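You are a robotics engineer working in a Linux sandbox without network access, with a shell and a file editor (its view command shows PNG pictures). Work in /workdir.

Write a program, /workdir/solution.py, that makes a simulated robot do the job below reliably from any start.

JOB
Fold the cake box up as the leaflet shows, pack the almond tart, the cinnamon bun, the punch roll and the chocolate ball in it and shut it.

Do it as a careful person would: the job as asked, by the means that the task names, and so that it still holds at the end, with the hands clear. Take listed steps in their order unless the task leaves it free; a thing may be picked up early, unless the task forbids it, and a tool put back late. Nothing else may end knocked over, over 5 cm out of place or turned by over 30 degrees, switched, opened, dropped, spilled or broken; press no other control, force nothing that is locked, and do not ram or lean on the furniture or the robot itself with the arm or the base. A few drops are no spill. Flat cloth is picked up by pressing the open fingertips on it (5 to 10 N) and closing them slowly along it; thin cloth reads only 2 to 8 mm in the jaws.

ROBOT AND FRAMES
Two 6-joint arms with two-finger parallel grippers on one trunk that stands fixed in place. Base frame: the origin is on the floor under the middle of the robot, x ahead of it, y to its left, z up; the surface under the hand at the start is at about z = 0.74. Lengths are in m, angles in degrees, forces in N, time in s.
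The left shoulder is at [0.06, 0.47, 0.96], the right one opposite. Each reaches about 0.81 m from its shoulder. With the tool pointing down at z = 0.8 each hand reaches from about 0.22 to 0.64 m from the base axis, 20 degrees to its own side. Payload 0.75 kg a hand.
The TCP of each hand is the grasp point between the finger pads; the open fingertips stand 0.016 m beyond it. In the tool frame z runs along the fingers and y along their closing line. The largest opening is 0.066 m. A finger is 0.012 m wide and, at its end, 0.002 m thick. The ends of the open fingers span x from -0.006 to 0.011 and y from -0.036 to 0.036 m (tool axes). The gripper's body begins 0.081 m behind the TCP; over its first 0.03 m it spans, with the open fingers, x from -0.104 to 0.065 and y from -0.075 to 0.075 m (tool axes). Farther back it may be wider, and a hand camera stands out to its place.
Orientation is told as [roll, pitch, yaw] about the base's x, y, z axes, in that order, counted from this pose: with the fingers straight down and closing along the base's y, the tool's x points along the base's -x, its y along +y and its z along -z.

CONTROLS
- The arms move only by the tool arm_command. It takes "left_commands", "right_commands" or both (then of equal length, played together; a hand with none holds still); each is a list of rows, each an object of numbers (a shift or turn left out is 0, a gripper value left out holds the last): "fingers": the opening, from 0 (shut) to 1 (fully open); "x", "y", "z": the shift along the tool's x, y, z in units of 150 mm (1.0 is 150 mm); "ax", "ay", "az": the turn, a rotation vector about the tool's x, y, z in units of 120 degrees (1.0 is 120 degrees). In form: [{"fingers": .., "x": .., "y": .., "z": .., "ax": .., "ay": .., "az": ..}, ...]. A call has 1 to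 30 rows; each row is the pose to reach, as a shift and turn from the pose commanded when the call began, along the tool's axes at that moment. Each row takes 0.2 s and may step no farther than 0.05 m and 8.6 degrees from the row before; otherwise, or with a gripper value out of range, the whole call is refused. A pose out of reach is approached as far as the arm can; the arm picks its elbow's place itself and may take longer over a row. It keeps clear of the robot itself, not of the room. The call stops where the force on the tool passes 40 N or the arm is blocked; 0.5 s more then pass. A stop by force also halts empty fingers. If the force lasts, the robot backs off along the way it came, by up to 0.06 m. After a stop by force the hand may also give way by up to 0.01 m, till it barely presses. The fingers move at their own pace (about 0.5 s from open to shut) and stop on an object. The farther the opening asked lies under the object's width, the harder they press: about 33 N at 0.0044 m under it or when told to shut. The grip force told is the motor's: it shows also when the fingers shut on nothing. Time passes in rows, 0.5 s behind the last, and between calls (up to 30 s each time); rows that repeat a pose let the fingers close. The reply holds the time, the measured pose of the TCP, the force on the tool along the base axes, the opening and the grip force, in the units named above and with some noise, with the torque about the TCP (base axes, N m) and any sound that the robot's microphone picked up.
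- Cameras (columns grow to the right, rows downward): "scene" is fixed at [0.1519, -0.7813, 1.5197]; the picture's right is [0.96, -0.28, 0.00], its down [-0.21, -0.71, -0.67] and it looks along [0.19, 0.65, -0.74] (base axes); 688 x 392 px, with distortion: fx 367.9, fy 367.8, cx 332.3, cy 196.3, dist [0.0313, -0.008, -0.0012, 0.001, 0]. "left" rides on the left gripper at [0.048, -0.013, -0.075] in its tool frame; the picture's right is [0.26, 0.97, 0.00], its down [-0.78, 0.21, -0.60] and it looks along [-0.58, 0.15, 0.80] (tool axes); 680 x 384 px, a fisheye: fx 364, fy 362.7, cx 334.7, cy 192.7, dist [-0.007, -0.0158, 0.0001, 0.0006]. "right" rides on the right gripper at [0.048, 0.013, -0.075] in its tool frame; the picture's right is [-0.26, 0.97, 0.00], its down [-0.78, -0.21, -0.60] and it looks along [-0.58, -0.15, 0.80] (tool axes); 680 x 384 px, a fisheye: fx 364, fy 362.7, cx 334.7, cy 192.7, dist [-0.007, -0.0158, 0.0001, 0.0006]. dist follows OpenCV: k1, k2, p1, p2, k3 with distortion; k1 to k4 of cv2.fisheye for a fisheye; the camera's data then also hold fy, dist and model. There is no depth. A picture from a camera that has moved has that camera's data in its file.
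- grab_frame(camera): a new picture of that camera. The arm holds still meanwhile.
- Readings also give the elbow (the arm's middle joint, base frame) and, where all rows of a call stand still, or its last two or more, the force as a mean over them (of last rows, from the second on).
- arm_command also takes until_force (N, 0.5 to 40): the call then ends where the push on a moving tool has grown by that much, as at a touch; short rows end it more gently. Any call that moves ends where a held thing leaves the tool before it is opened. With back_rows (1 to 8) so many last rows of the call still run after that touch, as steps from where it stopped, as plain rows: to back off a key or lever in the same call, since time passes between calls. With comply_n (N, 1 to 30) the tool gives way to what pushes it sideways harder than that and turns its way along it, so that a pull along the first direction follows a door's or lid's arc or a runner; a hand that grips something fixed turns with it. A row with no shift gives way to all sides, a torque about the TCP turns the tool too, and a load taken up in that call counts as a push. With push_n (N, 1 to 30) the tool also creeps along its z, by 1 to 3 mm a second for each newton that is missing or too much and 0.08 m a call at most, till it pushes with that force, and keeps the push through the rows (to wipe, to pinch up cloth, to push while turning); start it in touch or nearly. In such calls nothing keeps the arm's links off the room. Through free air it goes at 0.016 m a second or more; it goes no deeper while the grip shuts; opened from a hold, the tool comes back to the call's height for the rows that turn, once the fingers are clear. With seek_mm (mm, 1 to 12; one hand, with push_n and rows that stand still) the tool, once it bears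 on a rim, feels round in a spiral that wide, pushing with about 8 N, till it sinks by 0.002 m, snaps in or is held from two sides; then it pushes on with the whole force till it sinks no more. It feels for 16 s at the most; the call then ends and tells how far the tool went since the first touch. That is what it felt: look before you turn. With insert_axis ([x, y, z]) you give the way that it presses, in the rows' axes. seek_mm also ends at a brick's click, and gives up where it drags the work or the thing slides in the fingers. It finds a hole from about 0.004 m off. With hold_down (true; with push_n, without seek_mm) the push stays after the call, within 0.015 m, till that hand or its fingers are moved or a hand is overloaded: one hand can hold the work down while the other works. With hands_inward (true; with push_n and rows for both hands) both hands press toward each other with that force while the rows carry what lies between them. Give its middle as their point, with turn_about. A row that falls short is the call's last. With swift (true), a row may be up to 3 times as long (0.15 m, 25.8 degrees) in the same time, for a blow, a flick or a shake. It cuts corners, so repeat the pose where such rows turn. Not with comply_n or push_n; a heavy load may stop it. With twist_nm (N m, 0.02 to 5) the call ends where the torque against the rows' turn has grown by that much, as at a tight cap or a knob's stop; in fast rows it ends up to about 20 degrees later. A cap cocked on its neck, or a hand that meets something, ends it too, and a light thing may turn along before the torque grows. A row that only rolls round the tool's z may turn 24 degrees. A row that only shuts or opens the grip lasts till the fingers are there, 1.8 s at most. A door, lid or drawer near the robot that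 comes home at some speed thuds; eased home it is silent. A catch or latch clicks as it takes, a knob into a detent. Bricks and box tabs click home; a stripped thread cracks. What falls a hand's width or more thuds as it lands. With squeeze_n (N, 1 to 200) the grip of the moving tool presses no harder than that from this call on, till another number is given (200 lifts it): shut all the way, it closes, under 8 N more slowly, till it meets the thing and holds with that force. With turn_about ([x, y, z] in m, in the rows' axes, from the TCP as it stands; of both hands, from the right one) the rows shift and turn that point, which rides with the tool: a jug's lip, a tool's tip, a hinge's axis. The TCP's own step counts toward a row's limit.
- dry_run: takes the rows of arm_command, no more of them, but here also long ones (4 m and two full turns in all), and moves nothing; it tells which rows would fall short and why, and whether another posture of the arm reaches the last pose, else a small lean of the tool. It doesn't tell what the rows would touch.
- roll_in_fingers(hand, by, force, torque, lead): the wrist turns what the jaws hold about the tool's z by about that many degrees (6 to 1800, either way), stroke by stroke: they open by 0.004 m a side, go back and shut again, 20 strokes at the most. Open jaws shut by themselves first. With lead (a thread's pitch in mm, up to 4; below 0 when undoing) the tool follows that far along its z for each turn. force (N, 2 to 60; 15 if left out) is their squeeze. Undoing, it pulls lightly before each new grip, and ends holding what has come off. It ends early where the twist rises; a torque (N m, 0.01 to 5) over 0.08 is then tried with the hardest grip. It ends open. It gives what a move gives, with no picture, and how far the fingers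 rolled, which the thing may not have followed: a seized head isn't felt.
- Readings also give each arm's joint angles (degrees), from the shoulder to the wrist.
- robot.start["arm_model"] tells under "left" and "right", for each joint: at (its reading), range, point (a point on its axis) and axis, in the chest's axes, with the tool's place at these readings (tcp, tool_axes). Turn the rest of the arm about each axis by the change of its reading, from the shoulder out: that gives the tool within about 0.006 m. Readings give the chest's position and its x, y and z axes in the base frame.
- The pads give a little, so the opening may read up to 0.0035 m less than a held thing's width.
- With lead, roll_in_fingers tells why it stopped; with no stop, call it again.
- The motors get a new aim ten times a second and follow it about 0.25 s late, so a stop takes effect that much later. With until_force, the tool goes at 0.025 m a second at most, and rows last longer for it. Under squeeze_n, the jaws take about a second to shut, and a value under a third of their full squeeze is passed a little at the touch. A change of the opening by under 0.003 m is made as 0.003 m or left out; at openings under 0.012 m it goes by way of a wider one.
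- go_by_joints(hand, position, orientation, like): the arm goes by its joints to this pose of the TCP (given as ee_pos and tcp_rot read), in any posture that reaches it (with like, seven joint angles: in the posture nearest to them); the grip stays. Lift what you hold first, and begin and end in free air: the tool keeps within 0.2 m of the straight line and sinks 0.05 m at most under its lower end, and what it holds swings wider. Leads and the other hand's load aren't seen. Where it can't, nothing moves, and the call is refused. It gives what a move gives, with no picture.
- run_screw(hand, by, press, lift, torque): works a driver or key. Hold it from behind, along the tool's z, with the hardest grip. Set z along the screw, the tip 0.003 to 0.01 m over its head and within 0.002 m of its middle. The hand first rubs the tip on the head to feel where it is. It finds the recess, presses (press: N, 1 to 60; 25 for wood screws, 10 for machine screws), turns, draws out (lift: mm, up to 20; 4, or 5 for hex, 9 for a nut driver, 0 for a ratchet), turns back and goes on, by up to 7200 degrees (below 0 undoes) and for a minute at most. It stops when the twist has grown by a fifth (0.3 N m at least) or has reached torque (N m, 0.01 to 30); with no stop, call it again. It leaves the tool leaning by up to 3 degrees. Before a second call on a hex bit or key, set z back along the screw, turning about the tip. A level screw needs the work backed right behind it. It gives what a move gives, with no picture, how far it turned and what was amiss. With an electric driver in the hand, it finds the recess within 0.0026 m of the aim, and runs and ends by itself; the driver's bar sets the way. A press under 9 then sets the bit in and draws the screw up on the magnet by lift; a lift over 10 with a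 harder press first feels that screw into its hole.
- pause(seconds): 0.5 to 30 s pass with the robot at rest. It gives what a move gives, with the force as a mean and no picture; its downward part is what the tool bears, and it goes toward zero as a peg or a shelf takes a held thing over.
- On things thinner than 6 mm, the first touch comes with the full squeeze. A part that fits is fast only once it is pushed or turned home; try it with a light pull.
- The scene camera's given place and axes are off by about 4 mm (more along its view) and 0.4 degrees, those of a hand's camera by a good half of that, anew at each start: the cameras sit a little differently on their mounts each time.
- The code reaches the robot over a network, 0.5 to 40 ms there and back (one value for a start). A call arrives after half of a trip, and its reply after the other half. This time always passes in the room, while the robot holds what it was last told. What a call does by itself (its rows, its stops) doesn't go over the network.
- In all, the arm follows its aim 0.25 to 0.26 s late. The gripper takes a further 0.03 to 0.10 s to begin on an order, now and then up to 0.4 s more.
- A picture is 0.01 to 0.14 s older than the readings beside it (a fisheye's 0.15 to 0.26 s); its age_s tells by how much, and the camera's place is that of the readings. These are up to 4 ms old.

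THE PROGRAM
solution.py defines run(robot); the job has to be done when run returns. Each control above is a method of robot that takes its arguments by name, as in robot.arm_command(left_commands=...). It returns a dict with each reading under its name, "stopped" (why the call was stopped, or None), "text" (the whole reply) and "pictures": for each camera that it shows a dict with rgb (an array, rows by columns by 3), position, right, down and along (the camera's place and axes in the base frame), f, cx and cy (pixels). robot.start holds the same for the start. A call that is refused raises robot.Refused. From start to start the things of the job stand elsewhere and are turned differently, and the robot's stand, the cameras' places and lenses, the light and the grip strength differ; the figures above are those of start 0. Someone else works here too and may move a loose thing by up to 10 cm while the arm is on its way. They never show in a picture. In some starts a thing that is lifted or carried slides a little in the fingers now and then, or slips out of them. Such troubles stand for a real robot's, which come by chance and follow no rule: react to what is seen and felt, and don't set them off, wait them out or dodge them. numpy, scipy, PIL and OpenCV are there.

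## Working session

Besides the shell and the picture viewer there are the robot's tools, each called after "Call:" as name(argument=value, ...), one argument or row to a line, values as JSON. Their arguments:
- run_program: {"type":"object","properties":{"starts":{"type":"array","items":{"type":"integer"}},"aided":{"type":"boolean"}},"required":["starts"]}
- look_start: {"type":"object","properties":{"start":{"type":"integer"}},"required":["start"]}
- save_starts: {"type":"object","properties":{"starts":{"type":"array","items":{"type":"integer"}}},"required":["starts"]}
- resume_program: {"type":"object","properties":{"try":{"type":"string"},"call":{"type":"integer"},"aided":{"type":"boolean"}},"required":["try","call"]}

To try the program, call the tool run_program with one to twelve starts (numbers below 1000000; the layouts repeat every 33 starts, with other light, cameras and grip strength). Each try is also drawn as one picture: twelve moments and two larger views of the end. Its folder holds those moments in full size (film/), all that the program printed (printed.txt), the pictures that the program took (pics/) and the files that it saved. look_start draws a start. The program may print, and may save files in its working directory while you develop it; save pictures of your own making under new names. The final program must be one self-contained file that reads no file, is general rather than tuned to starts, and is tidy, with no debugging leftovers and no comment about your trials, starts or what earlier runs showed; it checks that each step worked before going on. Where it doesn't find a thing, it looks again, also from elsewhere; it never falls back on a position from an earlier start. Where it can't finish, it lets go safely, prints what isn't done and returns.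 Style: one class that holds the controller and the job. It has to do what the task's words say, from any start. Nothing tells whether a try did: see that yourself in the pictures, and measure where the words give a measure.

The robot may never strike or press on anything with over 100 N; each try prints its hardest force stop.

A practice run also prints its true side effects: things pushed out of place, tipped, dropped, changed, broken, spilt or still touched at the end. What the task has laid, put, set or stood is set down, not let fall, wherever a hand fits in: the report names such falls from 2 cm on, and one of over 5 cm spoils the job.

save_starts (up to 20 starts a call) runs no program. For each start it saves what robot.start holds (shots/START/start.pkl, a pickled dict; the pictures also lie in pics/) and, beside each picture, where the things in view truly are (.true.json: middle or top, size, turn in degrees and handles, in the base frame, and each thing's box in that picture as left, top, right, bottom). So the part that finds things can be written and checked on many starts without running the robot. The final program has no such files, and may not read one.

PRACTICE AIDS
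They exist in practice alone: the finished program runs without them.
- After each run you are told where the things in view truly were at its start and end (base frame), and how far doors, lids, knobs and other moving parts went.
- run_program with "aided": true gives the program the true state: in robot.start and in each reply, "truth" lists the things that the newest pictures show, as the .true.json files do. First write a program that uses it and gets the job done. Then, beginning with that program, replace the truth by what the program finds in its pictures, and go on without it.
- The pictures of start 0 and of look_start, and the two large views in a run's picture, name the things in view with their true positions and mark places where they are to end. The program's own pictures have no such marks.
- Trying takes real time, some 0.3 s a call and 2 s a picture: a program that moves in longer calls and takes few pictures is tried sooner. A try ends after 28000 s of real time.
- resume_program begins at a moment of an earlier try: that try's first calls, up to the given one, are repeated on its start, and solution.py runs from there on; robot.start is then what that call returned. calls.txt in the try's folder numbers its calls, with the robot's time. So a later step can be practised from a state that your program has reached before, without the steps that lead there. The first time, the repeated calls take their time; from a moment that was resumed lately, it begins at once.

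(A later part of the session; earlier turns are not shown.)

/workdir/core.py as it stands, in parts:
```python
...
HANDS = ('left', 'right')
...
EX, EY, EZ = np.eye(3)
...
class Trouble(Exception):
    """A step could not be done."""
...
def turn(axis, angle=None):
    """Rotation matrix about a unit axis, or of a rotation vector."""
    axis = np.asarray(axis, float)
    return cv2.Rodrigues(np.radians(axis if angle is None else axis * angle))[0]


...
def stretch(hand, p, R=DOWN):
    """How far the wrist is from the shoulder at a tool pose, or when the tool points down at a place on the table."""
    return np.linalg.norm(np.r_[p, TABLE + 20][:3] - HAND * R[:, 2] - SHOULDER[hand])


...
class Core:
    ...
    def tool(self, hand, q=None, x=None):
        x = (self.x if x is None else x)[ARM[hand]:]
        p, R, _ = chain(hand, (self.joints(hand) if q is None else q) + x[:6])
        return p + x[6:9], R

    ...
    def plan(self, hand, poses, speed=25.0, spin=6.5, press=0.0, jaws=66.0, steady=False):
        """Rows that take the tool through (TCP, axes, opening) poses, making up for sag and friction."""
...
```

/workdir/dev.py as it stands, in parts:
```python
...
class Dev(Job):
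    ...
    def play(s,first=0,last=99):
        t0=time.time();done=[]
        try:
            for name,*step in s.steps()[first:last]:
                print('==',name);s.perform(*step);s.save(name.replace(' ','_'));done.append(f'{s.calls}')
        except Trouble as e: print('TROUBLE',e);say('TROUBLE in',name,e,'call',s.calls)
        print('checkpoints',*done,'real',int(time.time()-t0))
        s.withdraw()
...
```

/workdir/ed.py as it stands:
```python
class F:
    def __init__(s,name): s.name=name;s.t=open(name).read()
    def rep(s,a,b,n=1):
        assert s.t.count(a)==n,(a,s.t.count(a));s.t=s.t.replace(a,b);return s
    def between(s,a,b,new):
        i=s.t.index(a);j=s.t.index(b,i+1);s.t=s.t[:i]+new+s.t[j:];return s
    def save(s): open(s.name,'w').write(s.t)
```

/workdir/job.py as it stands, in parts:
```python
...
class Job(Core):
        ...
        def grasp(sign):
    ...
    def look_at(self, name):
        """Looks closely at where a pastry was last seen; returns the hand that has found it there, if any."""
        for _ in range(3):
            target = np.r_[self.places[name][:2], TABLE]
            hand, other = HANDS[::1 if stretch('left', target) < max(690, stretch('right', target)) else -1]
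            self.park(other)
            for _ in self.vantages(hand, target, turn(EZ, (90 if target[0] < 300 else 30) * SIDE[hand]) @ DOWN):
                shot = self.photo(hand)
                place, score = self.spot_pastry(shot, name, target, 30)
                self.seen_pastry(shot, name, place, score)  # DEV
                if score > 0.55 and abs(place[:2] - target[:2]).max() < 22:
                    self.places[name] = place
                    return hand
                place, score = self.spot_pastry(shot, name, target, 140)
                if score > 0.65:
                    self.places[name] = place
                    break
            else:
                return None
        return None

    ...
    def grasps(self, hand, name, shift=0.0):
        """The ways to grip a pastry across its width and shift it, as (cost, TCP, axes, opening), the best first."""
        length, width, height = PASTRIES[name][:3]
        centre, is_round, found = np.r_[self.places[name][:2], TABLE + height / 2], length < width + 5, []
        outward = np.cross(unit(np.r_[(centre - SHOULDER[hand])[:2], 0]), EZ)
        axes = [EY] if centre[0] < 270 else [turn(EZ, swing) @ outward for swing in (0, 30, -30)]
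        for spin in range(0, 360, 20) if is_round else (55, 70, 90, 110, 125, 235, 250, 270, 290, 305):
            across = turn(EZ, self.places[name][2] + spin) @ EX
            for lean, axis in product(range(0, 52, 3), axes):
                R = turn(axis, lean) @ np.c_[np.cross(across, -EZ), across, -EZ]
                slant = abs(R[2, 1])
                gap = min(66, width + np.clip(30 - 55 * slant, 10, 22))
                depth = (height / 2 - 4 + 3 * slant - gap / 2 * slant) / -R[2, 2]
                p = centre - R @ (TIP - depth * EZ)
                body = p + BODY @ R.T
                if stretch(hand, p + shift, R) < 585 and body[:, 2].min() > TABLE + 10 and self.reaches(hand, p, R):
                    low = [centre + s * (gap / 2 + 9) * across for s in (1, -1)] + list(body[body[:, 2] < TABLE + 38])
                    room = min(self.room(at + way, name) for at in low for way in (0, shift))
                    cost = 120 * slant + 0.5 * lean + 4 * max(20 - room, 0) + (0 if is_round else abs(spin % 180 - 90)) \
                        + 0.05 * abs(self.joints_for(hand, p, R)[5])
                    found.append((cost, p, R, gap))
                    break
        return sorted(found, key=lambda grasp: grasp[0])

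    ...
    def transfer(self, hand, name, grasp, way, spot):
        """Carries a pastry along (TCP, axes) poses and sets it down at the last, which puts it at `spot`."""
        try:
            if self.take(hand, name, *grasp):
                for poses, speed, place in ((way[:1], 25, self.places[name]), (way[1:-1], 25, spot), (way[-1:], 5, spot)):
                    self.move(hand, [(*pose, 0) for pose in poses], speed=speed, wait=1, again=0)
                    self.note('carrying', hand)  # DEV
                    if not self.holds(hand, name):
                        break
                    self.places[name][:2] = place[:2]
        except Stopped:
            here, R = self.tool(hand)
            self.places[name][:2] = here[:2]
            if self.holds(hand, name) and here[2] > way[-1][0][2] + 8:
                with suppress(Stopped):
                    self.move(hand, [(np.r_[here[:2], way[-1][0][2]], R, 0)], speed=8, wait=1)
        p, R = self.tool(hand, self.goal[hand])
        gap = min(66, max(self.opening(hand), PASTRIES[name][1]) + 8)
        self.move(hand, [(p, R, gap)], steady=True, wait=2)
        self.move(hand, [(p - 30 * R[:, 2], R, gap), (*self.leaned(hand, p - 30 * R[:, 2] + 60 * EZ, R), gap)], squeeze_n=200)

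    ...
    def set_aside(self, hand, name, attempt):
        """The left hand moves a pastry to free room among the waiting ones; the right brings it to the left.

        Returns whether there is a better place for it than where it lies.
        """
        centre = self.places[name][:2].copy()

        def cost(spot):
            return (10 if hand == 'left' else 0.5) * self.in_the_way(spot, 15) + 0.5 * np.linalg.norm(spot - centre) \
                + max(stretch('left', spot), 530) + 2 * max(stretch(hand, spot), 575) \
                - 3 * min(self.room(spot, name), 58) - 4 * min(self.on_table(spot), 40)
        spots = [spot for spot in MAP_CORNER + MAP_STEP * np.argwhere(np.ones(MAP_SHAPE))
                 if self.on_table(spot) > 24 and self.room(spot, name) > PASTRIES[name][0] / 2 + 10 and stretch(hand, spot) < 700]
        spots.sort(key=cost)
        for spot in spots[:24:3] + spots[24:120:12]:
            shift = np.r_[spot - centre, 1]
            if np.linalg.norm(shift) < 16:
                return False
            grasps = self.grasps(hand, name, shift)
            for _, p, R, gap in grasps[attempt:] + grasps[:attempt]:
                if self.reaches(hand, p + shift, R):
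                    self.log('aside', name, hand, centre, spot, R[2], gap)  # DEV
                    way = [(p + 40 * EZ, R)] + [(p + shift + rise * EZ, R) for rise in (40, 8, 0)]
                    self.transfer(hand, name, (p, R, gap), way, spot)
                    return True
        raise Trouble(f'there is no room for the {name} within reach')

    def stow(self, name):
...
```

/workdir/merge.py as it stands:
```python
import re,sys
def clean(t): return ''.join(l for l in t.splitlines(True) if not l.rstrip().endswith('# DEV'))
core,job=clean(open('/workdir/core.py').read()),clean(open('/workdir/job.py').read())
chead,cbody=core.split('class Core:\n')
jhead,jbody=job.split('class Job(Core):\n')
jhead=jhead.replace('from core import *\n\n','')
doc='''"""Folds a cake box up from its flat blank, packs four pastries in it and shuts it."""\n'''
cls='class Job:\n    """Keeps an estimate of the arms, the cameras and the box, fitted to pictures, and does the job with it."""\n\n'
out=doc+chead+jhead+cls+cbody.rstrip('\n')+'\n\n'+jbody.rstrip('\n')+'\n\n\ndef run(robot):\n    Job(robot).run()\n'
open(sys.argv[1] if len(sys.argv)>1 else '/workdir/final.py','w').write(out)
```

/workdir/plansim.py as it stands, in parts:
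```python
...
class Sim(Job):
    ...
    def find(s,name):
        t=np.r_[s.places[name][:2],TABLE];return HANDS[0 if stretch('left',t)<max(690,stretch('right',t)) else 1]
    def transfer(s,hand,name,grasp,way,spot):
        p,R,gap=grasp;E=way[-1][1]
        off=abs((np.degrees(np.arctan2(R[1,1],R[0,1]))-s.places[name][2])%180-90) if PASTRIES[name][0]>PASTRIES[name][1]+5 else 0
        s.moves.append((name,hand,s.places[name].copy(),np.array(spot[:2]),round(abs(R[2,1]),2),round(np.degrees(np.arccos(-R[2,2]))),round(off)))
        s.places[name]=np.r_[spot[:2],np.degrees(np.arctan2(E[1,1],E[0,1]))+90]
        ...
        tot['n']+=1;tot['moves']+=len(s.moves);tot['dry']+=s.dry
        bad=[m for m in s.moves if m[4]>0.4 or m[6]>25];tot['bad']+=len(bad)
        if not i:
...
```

```bash
cd /workdir && grep -n "def set_aside" -A 32 job.py | tail -18 && python3 - <<'E'
from ed import F
f=F('job.py')
f.rep("""        axes = [EY] if centre[0] < 270 else [turn(EZ, swing) @ outward for swing in (0, 30, -30)]
""","""        axes = [EY] if centre[0] < 270 else [turn(EZ, swing) @ outward for swing in (0, 15, -15, 30, -30)]
        leans = [turn(axis, lean) for lean, axis in product(range(3, 52, 3), axes)]

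        def tilt_cost(tool):
            return 120 * abs(tool[2, 1]) + 0.5 * np.degrees(np.arccos(-tool[2, 2]))
""")
f.rep("""            for lean, axis in product(range(0, 52, 3), axes):
                R = turn(axis, lean) @ np.c_[np.cross(across, -EZ), across, -EZ]
""","""            upright = np.c_[np.cross(across, -EZ), across, -EZ]
            for R in [upright, *sorted(leans @ upright, key=tilt_cost)]:
""")
f.rep("cost = 120 * slant + 0.5 * lean + 4 * max","cost = tilt_cost(R) + 4 * max")
f.rep("""        for spot in spots[:24:3] + spots[24:120:12]:
            shift""","""        plans = []
        for spot in spots[:24:3] + spots[24:480:12]:
            # A place that is not as good is only worth taking for the sake of a better grasp.
            if any(plan[0] <= cost(spot) for plan in plans):
                break
            shift""")
f.rep("""            for _, p, R, gap in grasps[attempt:] + grasps[:attempt]:
""","""            grasps = grasps[attempt:] + grasps[:attempt]
            for price, p, R, gap in grasps:
""")
f.rep("""                    self.transfer(hand, name, (p, R, gap), way, spot)
                    return True
        raise Trouble(f'there is no room for the {name} within reach')
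""","""                    plans.append((cost(spot) + 3 * (price - grasps[0][0]), (p, R, gap), way, spot))
                    break
        if not plans:
            raise Trouble(f'there is no room for the {name} within reach')
        self.transfer(hand, name, *min(plans, key=lambda plan: plan[0])[1:])
        return True
""")
f.rep("""                    self.log('aside', name, hand, centre, spot, R[2], gap)  # DEV
""","")
f.rep("""which puts it at `spot`.\"\"\"
""","""which puts it at `spot`.\"\"\"
        self.log('transfer', name, hand, self.places[name], spot, np.round(100 * grasp[1][2]), grasp[2])  # DEV
""")
f.rep("""            hand, other = HANDS[::1 if stretch('left', target) < max(690, stretch('right', target)) else -1]
""","""            # Close to the robot a hand has no room to lean toward its shoulder.
            reach = 690 if target[0] > 280 else 575
            hand, other = HANDS[::1 if stretch('left', target) < max(reach, stretch('right', target)) else -1]
""")
f.save()
E
python3 merge.py cand.py && sed -i "s/stretch('left',t)<max(690,/stretch('left',t)<max(690 if t[0]>280 or sys.argv[1]=='sol_104' else 575,/" plansim.py && sed -i 's/if m\[4\]>0.4 or m\[6\]>25/if m[4]>0.4 or m[6]>25 and m[5]>15/' plansim.py && sed -i 's/for m in bad: print(k,.undisturbed, poor grasp.,m)/[print(k,*m) for m in s.moves if m[5]>24]/' plansim.py && (time python3 plansim.py cand 1 > a.txt & python3 plansim.py sol_104 1 > b.txt; wait; diff b.txt a.txt) ; python3 plansim.py cand 40 2 3 23 30 > a.txt & python3 plansim.py sol_104 40 2 3 23 30 | tail -1; wait; grep -E 'clear|pack|moves' a.txt
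```

```text
995-            shift = np.r_[spot - centre, 1]
996-            if np.linalg.norm(shift) < 16:
997-                return False
998-            grasps = self.grasps(hand, name, shift)
999-            for _, p, R, gap in grasps[attempt:] + grasps[:attempt]:
1000-                if self.reaches(hand, p + shift, R):
1001-                    self.log('aside', name, hand, centre, spot, R[2], gap)  # DEV
1002-                    way = [(p + 40 * EZ, R)] + [(p + shift + rise * EZ, R) for rise in (40, 8, 0)]
1003-                    self.transfer(hand, name, (p, R, gap), way, spot)
1004-                    return True
1005-        raise Trouble(f'there is no room for the {name} within reach')
1006-
1007-    def stow(self, name):
1008-        """Sets a pastry into its corner of the box, with the fingers closing along the diagonal."""
1009-        corner = np.array([*PASTRIES[name][3], 0])
1010-        centre, spot, plans = np.r_[self.places[name][:2], TABLE], self.at(corner), []
1011-        for cost, p, R, gap in self.grasps('left', name, spot - centre):
1012-            for across in (self.along(corner), self.along(-corner)):
2c2
< 2 chocolate ball right [ 645. -131.  -16.] [360.  20.] 0.03 30 0
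---
> 2 chocolate ball right [ 645. -131.  -16.] [360.  20.] 0.01 30 0
4,10c4,12
< 3 almond tart right [ 658.  -99. -138.] [360.  20.] 0.1 36 2
< 5 chocolate ball left [536.   1.   0.] [470. 280.] 0.04 27 0
< 23 cinnamon bun left [685. 146. -47.] [620. 350.] 0.3 36 0
< 27 chocolate ball right [575. -32.   0.] [280.  60.] 0.08 30 0
< 30 punch roll left [678. 130. 117.] [520. 210.] 0.49 45 30
< 30 cinnamon bun right [573.  -9. -43.] [340.  30.] 0.05 33 0
< {'n': 31, 'moves': 210, 'dry': 592, 'bad': 1}
---
> 3 almond tart right [ 658.  -99. -138.] [420.  70.] 0.05 39 1
> 3 chocolate ball left [360.  20. 214.] [610. 170.] 0.08 27 0
> 5 chocolate ball left [536.   1.   0.] [540. 310.] 0.0 27 0
> 23 cinnamon bun left [685. 146. -47.] [620. 350.] 0.01 48 0
> 25 punch roll left [598.  84. -87.] [510. 190.] 0.17 27 2
> 27 chocolate ball right [575. -32.   0.] [280.  60.] 0.04 30 0
> 30 punch roll left [678. 130. 117.] [540. 250.] 0.05 48 1
> 30 cinnamon bun right [573.  -9. -43.] [340.  30.] 0.0 36 0
> {'n': 31, 'moves': 210, 'dry': 588, 'bad': 0}
{'n': 160, 'moves': 1494, 'dry': 1096, 'bad': 49, 'fail': 6}
3 16 clear there is no room for the almond tart within reach | at [ 677.  -15. -168.] 785 767
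30 6 clear there is no room for the punch roll within reach | at [684.  69. 136.] 742 825
30 26 clear there is no room for the punch roll within reach | at [707.  82. 108.] 754 850
{'n': 160, 'moves': 1530, 'dry': 1047, 'bad': 7, 'fail': 3}
real	0m12.475s
user	0m12.213s
sys	0m0.032s
```

```bash
cd /workdir && cat > solution.py <<'E'
import sys;sys.path.insert(0,'/workdir')
from dev import *
def run(robot):
    Dev(robot).play(0,1)
E
```

```text
(no output)
```

Call:
run_program(
  starts=[228,162,129,96,221,56,36,223],
  aided=true,
)

```text
start 228: the program ran to its end; ended at 175 s after 161 calls; force stops 0; side effects: none; picture: runs/107_start228/film.png
truly, at the start (base frame, m): cake box middle [0.333, -0.13, 0.741], turned 138.0 degrees; almond tart middle [0.466, -0.026, 0.754], turned -95.0 degrees; cake box inside top [0.332, -0.131, 0.742], turned 138.0 degrees; cinnamon bun middle [0.573, -0.009, 0.753], turned -43.0 degrees; punch roll middle [0.678, 0.13, 0.752], turned 117.0 degrees; chocolate ball middle [0.542, 0.1, 0.756], turned -70.0 degrees; cake box left side middle [0.414, -0.203, 0.741], turned to 0.0 degrees (shut 90.0, open 0.0); cake box left front ear middle [0.49, -0.118, 0.741], turned to 0.0 degrees (shut 90.0, open 0.0); cake box front wall middle [0.409, -0.046, 0.741], turned to -0.0 degrees (shut 90.0, open 0.0); cake box left back ear middle [0.339, -0.286, 0.741], turned to 0.0 degrees (shut 90.0, open 0.0); cake box back wall middle [0.257, -0.214, 0.741], turned to -0.0 degrees (shut 90.0, open 0.0); cake box leaflet middle [0.557, -0.321, 0.873], turned -135.0 degrees; cake box wall top middle [0.428, -0.025, 0.741], turned to 0.0 degrees (shut 90.0, open 0.0); cake box right side middle [0.252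, -0.056, 0.741], turned to -0.0 degrees (shut 90.0, open 0.0); cake box inner wall middle [0.447, -0.004, 0.741], turned to 0.0 degrees (shut 90.0, open 0.0); cake box right front ear middle [0.328, 0.028, 0.741], turned to -0.0 degrees (shut 90.0, open 0.0)
truly, at the end (base frame, m): cake box middle [0.335, -0.129, 0.741], turned 138.0 degrees; almond tart middle [0.539, 0.166, 0.752], turned -95.0 degrees; cake box inside top [0.334, -0.13, 0.742], turned 138.0 degrees; cinnamon bun middle [0.479, 0.205, 0.753], turned -42.0 degrees; punch roll middle [0.536, 0.245, 0.753], turned 137.0 degrees; chocolate ball middle [0.568, 0.308, 0.756], turned -68.0 degrees; cake box left lid wing middle [0.257, -0.365, 0.741], turned to 0.0 degrees (shut 90.0, open 0.0); cake box left back ear middle [0.34, -0.286, 0.741], turned to 0.0 degrees (shut 90.0, open 0.0); cake box lid middle [0.185, -0.294, 0.741], turned to 0.0 degrees (shut 90.0, open 0.0); cake box leaflet middle [0.557, -0.321, 0.873], turned -135.0 degrees; cake box lid flap middle [0.114, -0.372, 0.741], turned to 0.0 degrees (shut 90.0, open 0.0); cake box back wall middle [0.258, -0.213, 0.741], turned to -0.0 degrees (shut 90.0, open 0.0); cake box left side middle [0.416, -0.203, 0.741], turned to 0.0 degrees (shut 90.0, open 0.0); cake box right lid wing middle [0.108, -0.229, 0.741], turned to 0.0 degrees (shut 90.0, open 0.0); cake box right back ear middle [0.178, -0.139, 0.741], turned to 0.0 degrees (shut 90.0, open 0.0)
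truly, parts that move: cake box left side turns from 90 (shut) to 0 (open) degrees: 0 at the start, 0 to 0 on the way, 0 at the end; cake box left front ear turns from 90 (shut) to 0 (open) degrees: 0 at the start, 0 to 0 on the way, 0 at the end; cake box front wall turns from 90 (shut) to 0 (open) degrees: -0 at the start, -0 to -0 on the way, 0 at the end; cake box left back ear turns from 90 (shut) to 0 (open) degrees: 0 at the start, 0 to 0 on the way, 0 at the end; cake box back wall turns from 90 (shut) to 0 (open) degrees: -0 at the start, -0 to -0 on the way, -0 at the end; cake box wall top turns from 90 (shut) to 0 (open) degrees: 0 at the start, -0.1 to 0 on the way, -0.1 at the end; cake box right side turns from 90 (shut) to 0 (open) degrees: -0 at the start, -0 to -0 on the way, 0 at the end; cake box inner wall turns from 90 (shut) to 0 (open) degrees: 0 at the start, 0 to 0.1 on the way, 0.1 at the end

start 162: the program ran to its end; ended at 178 s after 163 calls; force stops 0; side effects: none; picture: runs/107_start162/film.png
truly, at the start (base frame, m): cake box middle [0.333, -0.13, 0.741], turned 138.0 degrees; almond tart middle [0.466, -0.026, 0.754], turned -95.0 degrees; cake box inside top [0.332, -0.131, 0.742], turned 138.0 degrees; cinnamon bun middle [0.573, -0.009, 0.753], turned -43.0 degrees; punch roll middle [0.678, 0.13, 0.752], turned 117.0 degrees; chocolate ball middle [0.542, 0.1, 0.756], turned -70.0 degrees; cake box back wall middle [0.257, -0.214, 0.741], turned to -0.0 degrees (shut 90.0, open 0.0); cake box right side middle [0.252, -0.056, 0.741], turned to -0.0 degrees (shut 90.0, open 0.0); cake box left side middle [0.414, -0.203, 0.741], turned to 0.0 degrees (shut 90.0, open 0.0); cake box front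 wall middle [0.409, -0.046, 0.741], turned to -0.0 degrees (shut 90.0, open 0.0); cake box right front ear middle [0.328, 0.028, 0.741], turned to -0.0 degrees (shut 90.0, open 0.0); cake box right back ear middle [0.176, -0.14, 0.741], turned to 0.0 degrees (shut 90.0, open 0.0); cake box wall top middle [0.428, -0.025, 0.741], turned to 0.0 degrees (shut 90.0, open 0.0); cake box left back ear middle [0.338, -0.286, 0.741], turned to 0.0 degrees (shut 90.0, open 0.0); cake box left front ear middle [0.49, -0.118, 0.741], turned to 0.0 degrees (shut 90.0, open 0.0); cake box inner wall middle [0.447, -0.004, 0.741], turned to 0.0 degrees (shut 90.0, open 0.0)
truly, at the end (base frame, m): cake box middle [0.33, -0.136, 0.741], turned 137.0 degrees; almond tart middle [0.475, 0.213, 0.752], turned -91.0 degrees; cake box inside top [0.329, -0.137, 0.742], turned 137.0 degrees; cinnamon bun middle [0.563, 0.308, 0.753], turned -42.0 degrees; punch roll middle [0.554, 0.218, 0.752], turned 137.0 degrees; chocolate ball middle [0.538, 0.153, 0.756], turned -70.0 degrees; cake box left lid wing middle [0.25, -0.37, 0.741], turned to 0.0 degrees (shut 90.0, open 0.0); cake box left back ear middle [0.334, -0.293, 0.741], turned to 0.0 degrees (shut 90.0, open 0.0); cake box lid middle [0.179, -0.299, 0.741], turned to 0.0 degrees (shut 90.0, open 0.0); cake box leaflet middle [0.557, -0.322, 0.873], turned -135.0 degrees; cake box back wall middle [0.253, -0.219, 0.741], turned to -0.0 degrees (shut 90.0, open 0.0); cake box lid flap middle [0.107, -0.377, 0.741], turned to 0.0 degrees (shut 90.0, open 0.0); cake box left side middle [0.411, -0.21, 0.741], turned to 0.0 degrees (shut 90.0, open 0.0); cake box right back ear middle [0.174, -0.144, 0.741], turned to 0.0 degrees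 (shut 90.0, open 0.0)
truly, parts that move: cake box back wall turns from 90 (shut) to 0 (open) degrees: -0 at the start, -0 to -0 on the way, -0 at the end; cake box right side turns from 90 (shut) to 0 (open) degrees: -0 at the start, -0 to -0 on the way, -0 at the end; cake box left side turns from 90 (shut) to 0 (open) degrees: 0 at the start, 0 to 0 on the way, 0 at the end; cake box front wall turns from 90 (shut) to 0 (open) degrees: -0 at the start, -0 to -0 on the way, 0 at the end; cake box right front ear turns from 90 (shut) to 0 (open) degrees: -0 at the start, -0 to -0 on the way, 0 at the end; cake box right back ear turns from 90 (shut) to 0 (open) degrees: 0 at the start, 0 to 0 on the way, 0 at the end; cake box wall top turns from 90 (shut) to 0 (open) degrees: 0 at the start, 0 to 0 on the way, -0 at the end; cake box left back ear turns from 90 (shut) to 0 (open) degrees: 0 at the start, 0 to 0 on the way, 0 at the end

start 129: the program ran to its end; ended at 173 s after 160 calls; force stops 0; side effects: none; picture: runs/107_start129/film.png
truly, at the start (base frame, m): cake box middle [0.333, -0.13, 0.741], turned 138.0 degrees; almond tart middle [0.466, -0.026, 0.754], turned -95.0 degrees; cake box inside top [0.332, -0.131, 0.742], turned 138.0 degrees; cinnamon bun middle [0.573, -0.009, 0.753], turned -43.0 degrees; punch roll middle [0.678, 0.13, 0.752], turned 117.0 degrees; chocolate ball middle [0.542, 0.1, 0.756], turned -70.0 degrees; cake box left side middle [0.414, -0.203, 0.741], turned to 0.0 degrees (shut 90.0, open 0.0); cake box left back ear middle [0.339, -0.286, 0.741], turned to 0.0 degrees (shut 90.0, open 0.0); cake box left front ear middle [0.49, -0.118, 0.741], turned to 0.0 degrees (shut 90.0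, open 0.0); cake box back wall middle [0.257, -0.214, 0.741], turned to -0.0 degrees (shut 90.0, open 0.0); cake box front wall middle [0.409, -0.046, 0.741], turned to -0.0 degrees (shut 90.0, open 0.0); cake box leaflet middle [0.557, -0.321, 0.873], turned -135.0 degrees; cake box wall top middle [0.428, -0.025, 0.741], turned to 0.0 degrees (shut 90.0, open 0.0); cake box right side middle [0.252, -0.056, 0.741], turned to -0.0 degrees (shut 90.0, open 0.0); cake box right front ear middle [0.328, 0.028, 0.741], turned to -0.0 degrees (shut 90.0, open 0.0); cake box inner wall middle [0.447, -0.004, 0.741], turned to 0.0 degrees (shut 90.0, open 0.0)
truly, at the end (base frame, m): cake box middle [0.335, -0.127, 0.741], turned 138.0 degrees; almond tart middle [0.476, 0.214, 0.752], turned -81.0 degrees; cake box inside top [0.335, -0.128, 0.742], turned 138.0 degrees; cinnamon bun middle [0.565, 0.303, 0.753], turned -46.0 degrees; punch roll middle [0.555, 0.214, 0.753], turned 132.0 degrees; chocolate ball middle [0.612, 0.111, 0.756], turned -72.0 degrees; cake box left lid wing middle [0.257, -0.362, 0.741], turned to 0.0 degrees (shut 90.0, open 0.0); cake box left back ear middle [0.34, -0.284, 0.741], turned to 0.0 degrees (shut 90.0, open 0.0); cake box lid middle [0.186, -0.292, 0.741], turned to 0.0 degrees (shut 90.0, open 0.0); cake box leaflet middle [0.557, -0.321, 0.873], turned -135.0 degrees; cake box lid flap middle [0.115, -0.37, 0.741], turned to 0.0 degrees (shut 90.0, open 0.0); cake box back wall middle [0.259, -0.211, 0.741], turned to -0.0 degrees (shut 90.0, open 0.0); cake box left side middle [0.416, -0.201, 0.741], turned to 0.0 degrees (shut 90.0, open 0.0); cake box right lid wing middle [0.109, -0.227, 0.741], turned to 0.0 degrees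 (shut 90.0, open 0.0); cake box right back ear middle [0.179, -0.137, 0.741], turned to 0.0 degrees (shut 90.0, open 0.0)
truly, parts that move: cake box left side turns from 90 (shut) to 0 (open) degrees: 0 at the start, 0 to 0 on the way, 0 at the end; cake box left back ear turns from 90 (shut) to 0 (open) degrees: 0 at the start, 0 to 0 on the way, 0 at the end; cake box left front ear turns from 90 (shut) to 0 (open) degrees: 0 at the start, 0 to 0 on the way, 0 at the end; cake box back wall turns from 90 (shut) to 0 (open) degrees: -0 at the start, -0 to -0 on the way, -0 at the end; cake box front wall turns from 90 (shut) to 0 (open) degrees: -0 at the start, -0 to -0 on the way, 0 at the end; cake box wall top turns from 90 (shut) to 0 (open) degrees: 0 at the start, 0 to 0 on the way, 0 at the end; cake box right side turns from 90 (shut) to 0 (open) degrees: -0 at the start, -0 to -0 on the way, 0 at the end; cake box right front ear turns from 90 (shut) to 0 (open) degrees: -0 at the start, -0 to -0 on the way, -0 at the end

start 96: the program ran to its end; ended at 183 s after 167 calls; force stops 0; side effects: none; picture: runs/107_start96/film.png
truly, at the start (base frame, m): cake box middle [0.333, -0.13, 0.741], turned 138.0 degrees; almond tart middle [0.466, -0.026, 0.754], turned -95.0 degrees; cake box inside top [0.332, -0.131, 0.742], turned 138.0 degrees; cinnamon bun middle [0.573, -0.009, 0.753], turned -43.0 degrees; punch roll middle [0.678, 0.13, 0.752], turned 117.0 degrees; chocolate ball middle [0.542, 0.1, 0.756], turned -70.0 degrees; cake box right front ear middle [0.328, 0.028, 0.741], turned to -0.0 degrees (shut 90.0, open 0.0); cake box back wall middle [0.257, -0.214, 0.741], turned to -0.0 degrees (shut 90.0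, open 0.0); cake box inner wall middle [0.447, -0.004, 0.741], turned to 0.0 degrees (shut 90.0, open 0.0); cake box wall top middle [0.428, -0.025, 0.741], turned to 0.0 degrees (shut 90.0, open 0.0); cake box left side middle [0.414, -0.203, 0.741], turned to 0.0 degrees (shut 90.0, open 0.0); cake box front wall middle [0.409, -0.046, 0.741], turned to -0.0 degrees (shut 90.0, open 0.0); cake box left back ear middle [0.339, -0.286, 0.741], turned to 0.0 degrees (shut 90.0, open 0.0); cake box right side middle [0.252, -0.056, 0.741], turned to -0.0 degrees (shut 90.0, open 0.0); cake box right back ear middle [0.177, -0.14, 0.741], turned to 0.0 degrees (shut 90.0, open 0.0); cake box lid middle [0.184, -0.295, 0.741], turned to 0.0 degrees (shut 90.0, open 0.0)
truly, at the end (base frame, m): cake box middle [0.336, -0.13, 0.741], turned 137.0 degrees; almond tart middle [0.507, 0.191, 0.752], turned -95.0 degrees; cake box inside top [0.335, -0.131, 0.742], turned 137.0 degrees; cinnamon bun middle [0.578, 0.2, 0.753], turned -42.0 degrees; punch roll middle [0.548, 0.27, 0.753], turned 119.0 degrees; chocolate ball middle [0.559, 0.141, 0.756], turned -70.0 degrees; cake box left lid wing middle [0.257, -0.365, 0.741], turned to 0.0 degrees (shut 90.0, open 0.0); cake box left back ear middle [0.34, -0.287, 0.741], turned to 0.0 degrees (shut 90.0, open 0.0); cake box lid middle [0.185, -0.294, 0.741], turned to 0.0 degrees (shut 90.0, open 0.0); cake box leaflet middle [0.557, -0.321, 0.873], turned -135.0 degrees; cake box lid flap middle [0.114, -0.372, 0.741], turned to 0.0 degrees (shut 90.0, open 0.0); cake box back wall middle [0.26, -0.214, 0.741], turned to -0.0 degrees (shut 90.0, open 0.0); cake box left side middle [0.417, -0.205, 0.741], turned to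 0.0 degrees (shut 90.0, open 0.0); cake box right lid wing middle [0.109, -0.229, 0.741], turned to 0.0 degrees (shut 90.0, open 0.0); cake box right back ear middle [0.18, -0.139, 0.741], turned to 0.0 degrees (shut 90.0, open 0.0)
truly, parts that move: cake box right front ear turns from 90 (shut) to 0 (open) degrees: -0 at the start, -0 to -0 on the way, 0 at the end; cake box back wall turns from 90 (shut) to 0 (open) degrees: -0 at the start, -0 to -0 on the way, -0 at the end; cake box inner wall turns from 90 (shut) to 0 (open) degrees: 0 at the start, 0 to 0 on the way, 0 at the end; cake box wall top turns from 90 (shut) to 0 (open) degrees: 0 at the start, 0 to 0 on the way, -0 at the end; cake box left side turns from 90 (shut) to 0 (open) degrees: 0 at the start, 0 to 0 on the way, 0 at the end; cake box front wall turns from 90 (shut) to 0 (open) degrees: -0 at the start, -0 to -0 on the way, 0 at the end; cake box left back ear turns from 90 (shut) to 0 (open) degrees: 0 at the start, 0 to 0 on the way, 0 at the end; cake box right side turns from 90 (shut) to 0 (open) degrees: -0 at the start, -0 to -0 on the way, -0 at the end

start 221: the program ran to its end; ended at 111 s after 97 calls; force stops 0; side effects: none; picture: runs/107_start221/film.png
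truly, at the start (base frame, m): cake box middle [0.309, -0.1, 0.741], turned 127.0 degrees; almond tart middle [0.516, 0.062, 0.752], turned 40.0 degrees; cake box inside top [0.308, -0.101, 0.742], turned 127.0 degrees; cinnamon bun middle [0.685, 0.146, 0.753], turned -47.0 degrees; punch roll middle [0.557, 0.194, 0.752], turned -79.0 degrees; chocolate ball middle [0.599, 0.107, 0.756], turned 108.0 degrees; cake box front wall middle [0.4, -0.033, 0.741], turned to -0.0 degrees (shut 90.0, open 0.0); cake box left side middle [0.375, -0.188, 0.741], turned to -0.0 degrees (shut 90.0, open 0.0); cake box wall top middle [0.423, -0.016, 0.741], turned to -0.0 degrees (shut 90.0, open 0.0); cake box right side middle [0.244, -0.013, 0.741], turned to -0.0 degrees (shut 90.0, open 0.0); cake box left front ear middle [0.466, -0.12, 0.741], turned to -0.0 degrees (shut 90.0, open 0.0); cake box inner wall middle [0.445, 0.001, 0.741], turned to -0.0 degrees (shut 90.0, open 0.0); cake box right front ear middle [0.336, 0.055, 0.741], turned to -0.0 degrees (shut 90.0, open 0.0); cake box back wall middle [0.219, -0.168, 0.741], turned to -0.0 degrees (shut 90.0, open 0.0); cake box left back ear middle [0.284, -0.255, 0.741], turned to 0.0 degrees (shut 90.0, open 0.0); cake box right back ear middle [0.154, -0.08, 0.741], turned to 0.0 degrees (shut 90.0, open 0.0)
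truly, at the end (base frame, m): cake box middle [0.309, -0.1, 0.741], turned 127.0 degrees; almond tart middle [0.557, 0.289, 0.752], turned 44.0 degrees; cake box inside top [0.308, -0.101, 0.742], turned 127.0 degrees; cinnamon bun middle [0.618, 0.351, 0.753], turned -45.0 degrees; punch roll middle [0.557, 0.194, 0.752], turned -79.0 degrees; chocolate ball middle [0.599, 0.107, 0.756], turned 108.0 degrees; cake box left lid wing middle [0.188, -0.316, 0.741], turned to 0.0 degrees (shut 90.0, open 0.0); cake box left back ear middle [0.284, -0.255, 0.741], turned to 0.0 degrees (shut 90.0, open 0.0); cake box leaflet middle [0.556, -0.344, 0.873], turned -145.0 degrees; cake box left side middle [0.375, -0.188, 0.741], turned to -0.0 degrees (shut 90.0, open 0.0); cake box lid middle [0.131, -0.233, 0.741], turned to 0.0 degrees (shut 90.0, open 0.0); cake box back wall middle [0.219, -0.168, 0.741], turned to -0.0 degrees (shut 90.0, open 0.0); cake box left front ear middle [0.466, -0.12, 0.741], turned to -0.0 degrees (shut 90.0, open 0.0)
truly, parts that move: cake box front wall turns from 90 (shut) to 0 (open) degrees: -0 at the start, -0 to -0 on the way, -0 at the end; cake box left side turns from 90 (shut) to 0 (open) degrees: -0 at the start, -0 to -0 on the way, -0 at the end; cake box wall top turns from 90 (shut) to 0 (open) degrees: -0 at the start, -0 to -0 on the way, -0 at the end; cake box right side turns from 90 (shut) to 0 (open) degrees: -0 at the start, -0 to -0 on the way, -0 at the end; cake box left front ear turns from 90 (shut) to 0 (open) degrees: -0 at the start, -0 to -0 on the way, -0 at the end; cake box inner wall turns from 90 (shut) to 0 (open) degrees: -0 at the start, -0 to -0 on the way, -0 at the end; cake box right front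 ear turns from 90 (shut) to 0 (open) degrees: -0 at the start, -0 to -0 on the way, -0 at the end; cake box back wall turns from 90 (shut) to 0 (open) degrees: -0 at the start, -0 to -0 on the way, -0 at the end

start 56: the program ran to its end; ended at 313 s after 268 calls; force stops 0; side effects: none; picture: runs/107_start56/film.png
truly, at the start (base frame, m): cake box middle [0.309, -0.1, 0.741], turned 127.0 degrees; almond tart middle [0.516, 0.062, 0.752], turned 40.0 degrees; cake box inside top [0.308, -0.101, 0.742], turned 127.0 degrees; cinnamon bun middle [0.685, 0.146, 0.753], turned -47.0 degrees; punch roll middle [0.557, 0.194, 0.752], turned -79.0 degrees; chocolate ball middle [0.599, 0.107, 0.756], turned 108.0 degrees; cake box right front ear middle [0.336, 0.055, 0.741], turned to -0.0 degrees (shut 90.0, open 0.0); cake box inner wall middle [0.445, 0.001, 0.741], turned to -0.0 degrees (shut 90.0, open 0.0); cake box wall top middle [0.423, -0.016, 0.741], turned to -0.0 degrees (shut 90.0, open 0.0); cake box right side middle [0.244, -0.013, 0.741], turned to -0.0 degrees (shut 90.0, open 0.0); cake box back wall middle [0.219, -0.168, 0.741], turned to -0.0 degrees (shut 90.0, open 0.0); cake box front wall middle [0.4, -0.033, 0.741], turned to -0.0 degrees (shut 90.0, open 0.0); cake box right back ear middle [0.154, -0.08, 0.741], turned to 0.0 degrees (shut 90.0, open 0.0); cake box left side middle [0.375, -0.188, 0.741], turned to -0.0 degrees (shut 90.0, open 0.0); cake box left back ear middle [0.284, -0.255, 0.741], turned to 0.0 degrees (shut 90.0, open 0.0); cake box lid middle [0.131, -0.233, 0.741], turned to 0.0 degrees (shut 90.0, open 0.0)
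truly, at the end (base frame, m): cake box middle [0.309, -0.1, 0.741], turned 127.0 degrees; almond tart middle [0.555, 0.292, 0.752], turned 41.0 degrees; cake box inside top [0.308, -0.101, 0.742], turned 127.0 degrees; cinnamon bun middle [0.719, 0.081, 0.753], turned -24.0 degrees; punch roll middle [0.557, 0.194, 0.752], turned -79.0 degrees; chocolate ball middle [0.595, 0.1, 0.756], turned 104.0 degrees; cake box left lid wing middle [0.188, -0.316, 0.741], turned to 0.0 degrees (shut 90.0, open 0.0); cake box left back ear middle [0.284, -0.255, 0.741], turned to 0.0 degrees (shut 90.0, open 0.0); cake box leaflet middle [0.556, -0.344, 0.873], turned -145.0 degrees; cake box left side middle [0.375, -0.188, 0.741], turned to -0.0 degrees (shut 90.0, open 0.0); cake box lid middle [0.131, -0.233, 0.741], turned to 0.0 degrees (shut 90.0, open 0.0); cake box back wall middle [0.219, -0.168, 0.741], turned to -0.0 degrees (shut 90.0, open 0.0); cake box left front ear middle [0.466, -0.12, 0.741], turned to -0.0 degrees (shut 90.0, open 0.0)
truly, parts that move: cake box right front ear turns from 90 (shut) to 0 (open) degrees: -0 at the start, -0 to -0 on the way, -0 at the end; cake box inner wall turns from 90 (shut) to 0 (open) degrees: -0 at the start, -0 to -0 on the way, -0 at the end; cake box wall top turns from 90 (shut) to 0 (open) degrees: -0 at the start, -0 to -0 on the way, -0 at the end; cake box right side turns from 90 (shut) to 0 (open) degrees: -0 at the start, -0 to -0 on the way, -0 at the end; cake box back wall turns from 90 (shut) to 0 (open) degrees: -0 at the start, -0 to -0 on the way, -0 at the end; cake box front wall turns from 90 (shut) to 0 (open) degrees: -0 at the start, -0 to -0 on the way, -0 at the end; cake box right back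 ear turns from 90 (shut) to 0 (open) degrees: 0 at the start, 0 to 0 on the way, 0 at the end; cake box left side turns from 90 (shut) to 0 (open) degrees: -0 at the start, -0 to -0 on the way, -0 at the end
TROUBLE in make room there is no room for the cinnamon bun within reach call 267

start 36: the program ran to its end; ended at 808 s after 716 calls; force stops 0; side effects: none; picture: runs/107_start36/film.png
truly, at the start (base frame, m): cake box middle [0.319, -0.183, 0.741], turned 137.0 degrees; almond tart middle [0.658, -0.099, 0.752], turned -138.0 degrees; cake box inside top [0.318, -0.183, 0.742], turned 137.0 degrees; cinnamon bun middle [0.52, -0.003, 0.753], turned 117.0 degrees; punch roll middle [0.492, 0.069, 0.752], turned -145.0 degrees; chocolate ball middle [0.556, -0.103, 0.756], turned -136.0 degrees; cake box left side middle [0.399, -0.257, 0.741], turned to -0.0 degrees (shut 90.0, open 0.0); cake box left back ear middle [0.322, -0.339, 0.741], turned to 0.0 degrees (shut 90.0, open 0.0); cake box back wall middle [0.241, -0.265, 0.741], turned to -0.0 degrees (shut 90.0, open 0.0); cake box right front ear middle [0.317, -0.025, 0.741], turned to -0.0 degrees (shut 90.0, open 0.0); cake box left front ear middle [0.476, -0.174, 0.741], turned to -0.0 degrees (shut 90.0, open 0.0); cake box front wall middle [0.396, -0.1, 0.741], turned to -0.0 degrees (shut 90.0, open 0.0); cake box right side middle [0.239, -0.108, 0.741], turned to -0.0 degrees (shut 90.0, open 0.0); cake box leaflet middle [0.493, -0.472, 0.873], turned -126.0 degrees; cake box wall top middle [0.415, -0.079, 0.741], turned to -0.0 degrees (shut 90.0, open 0.0); cake box right back ear middle [0.162, -0.19, 0.741], turned to 0.0 degrees (shut 90.0, open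 0.0)
truly, at the end (base frame, m): cake box middle [0.319, -0.183, 0.741], turned 137.0 degrees; almond tart middle [0.586, 0.203, 0.759], turned -170.0 degrees; cake box inside top [0.318, -0.183, 0.742], turned 137.0 degrees; cinnamon bun middle [0.569, 0.265, 0.753], turned 123.0 degrees; punch roll middle [0.523, 0.179, 0.753], turned -145.0 degrees; chocolate ball middle [0.556, -0.103, 0.756], turned -136.0 degrees; cake box leaflet middle [0.493, -0.472, 0.873], turned -126.0 degrees; cake box left lid wing middle [0.238, -0.417, 0.741], turned to 0.0 degrees (shut 90.0, open 0.0); cake box left back ear middle [0.322, -0.339, 0.741], turned to 0.0 degrees (shut 90.0, open 0.0); cake box lid middle [0.167, -0.345, 0.741], turned to 0.0 degrees (shut 90.0, open 0.0); cake box back wall middle [0.241, -0.265, 0.741], turned to -0.0 degrees (shut 90.0, open 0.0); cake box left side middle [0.399, -0.257, 0.741], turned to -0.0 degrees (shut 90.0, open 0.0); cake box right lid wing middle [0.091, -0.279, 0.741], turned to 0.0 degrees (shut 90.0, open 0.0); cake box right back ear middle [0.162, -0.19, 0.741], turned to 0.0 degrees (shut 90.0, open 0.0); cake box left front ear middle [0.476, -0.174, 0.741], turned to -0.0 degrees (shut 90.0, open 0.0); cake box right side middle [0.239, -0.108, 0.741], turned to -0.0 degrees (shut 90.0, open 0.0)
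truly, parts that move: cake box left side turns from 90 (shut) to 0 (open) degrees: -0 at the start, -0 to -0 on the way, -0 at the end; cake box left back ear turns from 90 (shut) to 0 (open) degrees: 0 at the start, 0 to 0 on the way, 0 at the end; cake box back wall turns from 90 (shut) to 0 (open) degrees: -0 at the start, -0 to -0 on the way, -0 at the end; cake box right front ear turns from 90 (shut) to 0 (open) degrees: -0 at the start, -0 to -0 on the way, -0 at the end; cake box left front ear turns from 90 (shut) to 0 (open) degrees: -0 at the start, -0 to -0 on the way, -0 at the end; cake box front wall turns from 90 (shut) to 0 (open) degrees: -0 at the start, -0 to -0 on the way, -0 at the end; cake box right side turns from 90 (shut) to 0 (open) degrees: -0 at the start, -0 to -0 on the way, -0 at the end; cake box wall top turns from 90 (shut) to 0 (open) degrees: -0 at the start, -0 to -0 on the way, -0 at the end
TROUBLE in make room the almond tart is not found call 715

start 223: the program ran to its end; ended at 107 s after 110 calls; force stops 0; side effects: none; picture: runs/107_start223/film.png
truly, at the start (base frame, m): cake box middle [0.382, -0.135, 0.741], turned -169.0 degrees; almond tart middle [0.302, 0.163, 0.752], turned -117.0 degrees; cake box inside top [0.382, -0.136, 0.742], turned -169.0 degrees; cinnamon bun middle [0.551, 0.305, 0.753], turned -130.0 degrees; punch roll middle [0.598, 0.084, 0.752], turned -87.0 degrees; chocolate ball middle [0.475, 0.269, 0.756], turned -83.0 degrees; cake box right side middle [0.275, -0.156, 0.741], turned to -0.0 degrees (shut 90.0, open 0.0); cake box front wall middle [0.36, -0.024, 0.741], turned to -0.0 degrees (shut 90.0, open 0.0); cake box right front ear middle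 [0.253, -0.044, 0.741], turned to -0.0 degrees (shut 90.0, open 0.0); cake box wall top middle [0.355, 0.004, 0.741], turned to -0.0 degrees (shut 90.0, open 0.0); cake box inner wall middle [0.35, 0.031, 0.741], turned to -0.0 degrees (shut 90.0, open 0.0); cake box back wall middle [0.404, -0.246, 0.741], turned to -0.0 degrees (shut 90.0, open 0.0); cake box left side middle [0.49, -0.114, 0.741], turned to -0.0 degrees (shut 90.0, open 0.0); cake box right back ear middle [0.297, -0.266, 0.741], turned to 0.0 degrees (shut 90.0, open 0.0); cake box left front ear middle [0.468, -0.002, 0.741], turned to -0.0 degrees (shut 90.0, open 0.0); cake box left back ear middle [0.511, -0.224, 0.741], turned to 0.0 degrees (shut 90.0, open 0.0)
truly, at the end (base frame, m): cake box middle [0.382, -0.135, 0.741], turned -169.0 degrees; almond tart middle [0.3, 0.192, 0.752], turned -118.0 degrees; cake box inside top [0.382, -0.136, 0.742], turned -169.0 degrees; cinnamon bun middle [0.551, 0.305, 0.753], turned -130.0 degrees; punch roll middle [0.512, 0.19, 0.753], turned -85.0 degrees; chocolate ball middle [0.475, 0.269, 0.756], turned -83.0 degrees; cake box right lid wing middle [0.327, -0.377, 0.741], turned to 0.0 degrees (shut 90.0, open 0.0); cake box right back ear middle [0.297, -0.266, 0.741], turned to 0.0 degrees (shut 90.0, open 0.0); cake box lid middle [0.425, -0.354, 0.741], turned to 0.0 degrees (shut 90.0, open 0.0); cake box lid flap middle [0.445, -0.457, 0.741], turned to 0.0 degrees (shut 90.0, open 0.0); cake box back wall middle [0.404, -0.246, 0.741], turned to -0.0 degrees (shut 90.0, open 0.0); cake box left lid wing middle [0.525, -0.338, 0.741], turned to 0.0 degrees (shut 90.0, open 0.0); cake box right side middle [0.275, -0.156, 0.741],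 turned to -0.0 degrees (shut 90.0, open 0.0); cake box left back ear middle [0.511, -0.224, 0.741], turned to 0.0 degrees (shut 90.0, open 0.0)
truly, parts that move: cake box right side turns from 90 (shut) to 0 (open) degrees: -0 at the start, -0 to -0 on the way, -0 at the end; cake box front wall turns from 90 (shut) to 0 (open) degrees: -0 at the start, -0 to -0 on the way, -0 at the end; cake box right front ear turns from 90 (shut) to 0 (open) degrees: -0 at the start, -0 to -0 on the way, -0 at the end; cake box wall top turns from 90 (shut) to 0 (open) degrees: -0 at the start, -0 to -0 on the way, -0 at the end; cake box inner wall turns from 90 (shut) to 0 (open) degrees: -0 at the start, -0 to -0 on the way, -0 at the end; cake box back wall turns from 90 (shut) to 0 (open) degrees: -0 at the start, -0 to -0 on the way, -0 at the end; cake box left side turns from 90 (shut) to 0 (open) degrees: -0 at the start, -0 to -0 on the way, -0 at the end; cake box right back ear turns from 90 (shut) to 0 (open) degrees: 0 at the start, 0 to 0 on the way, 0 at the end
```

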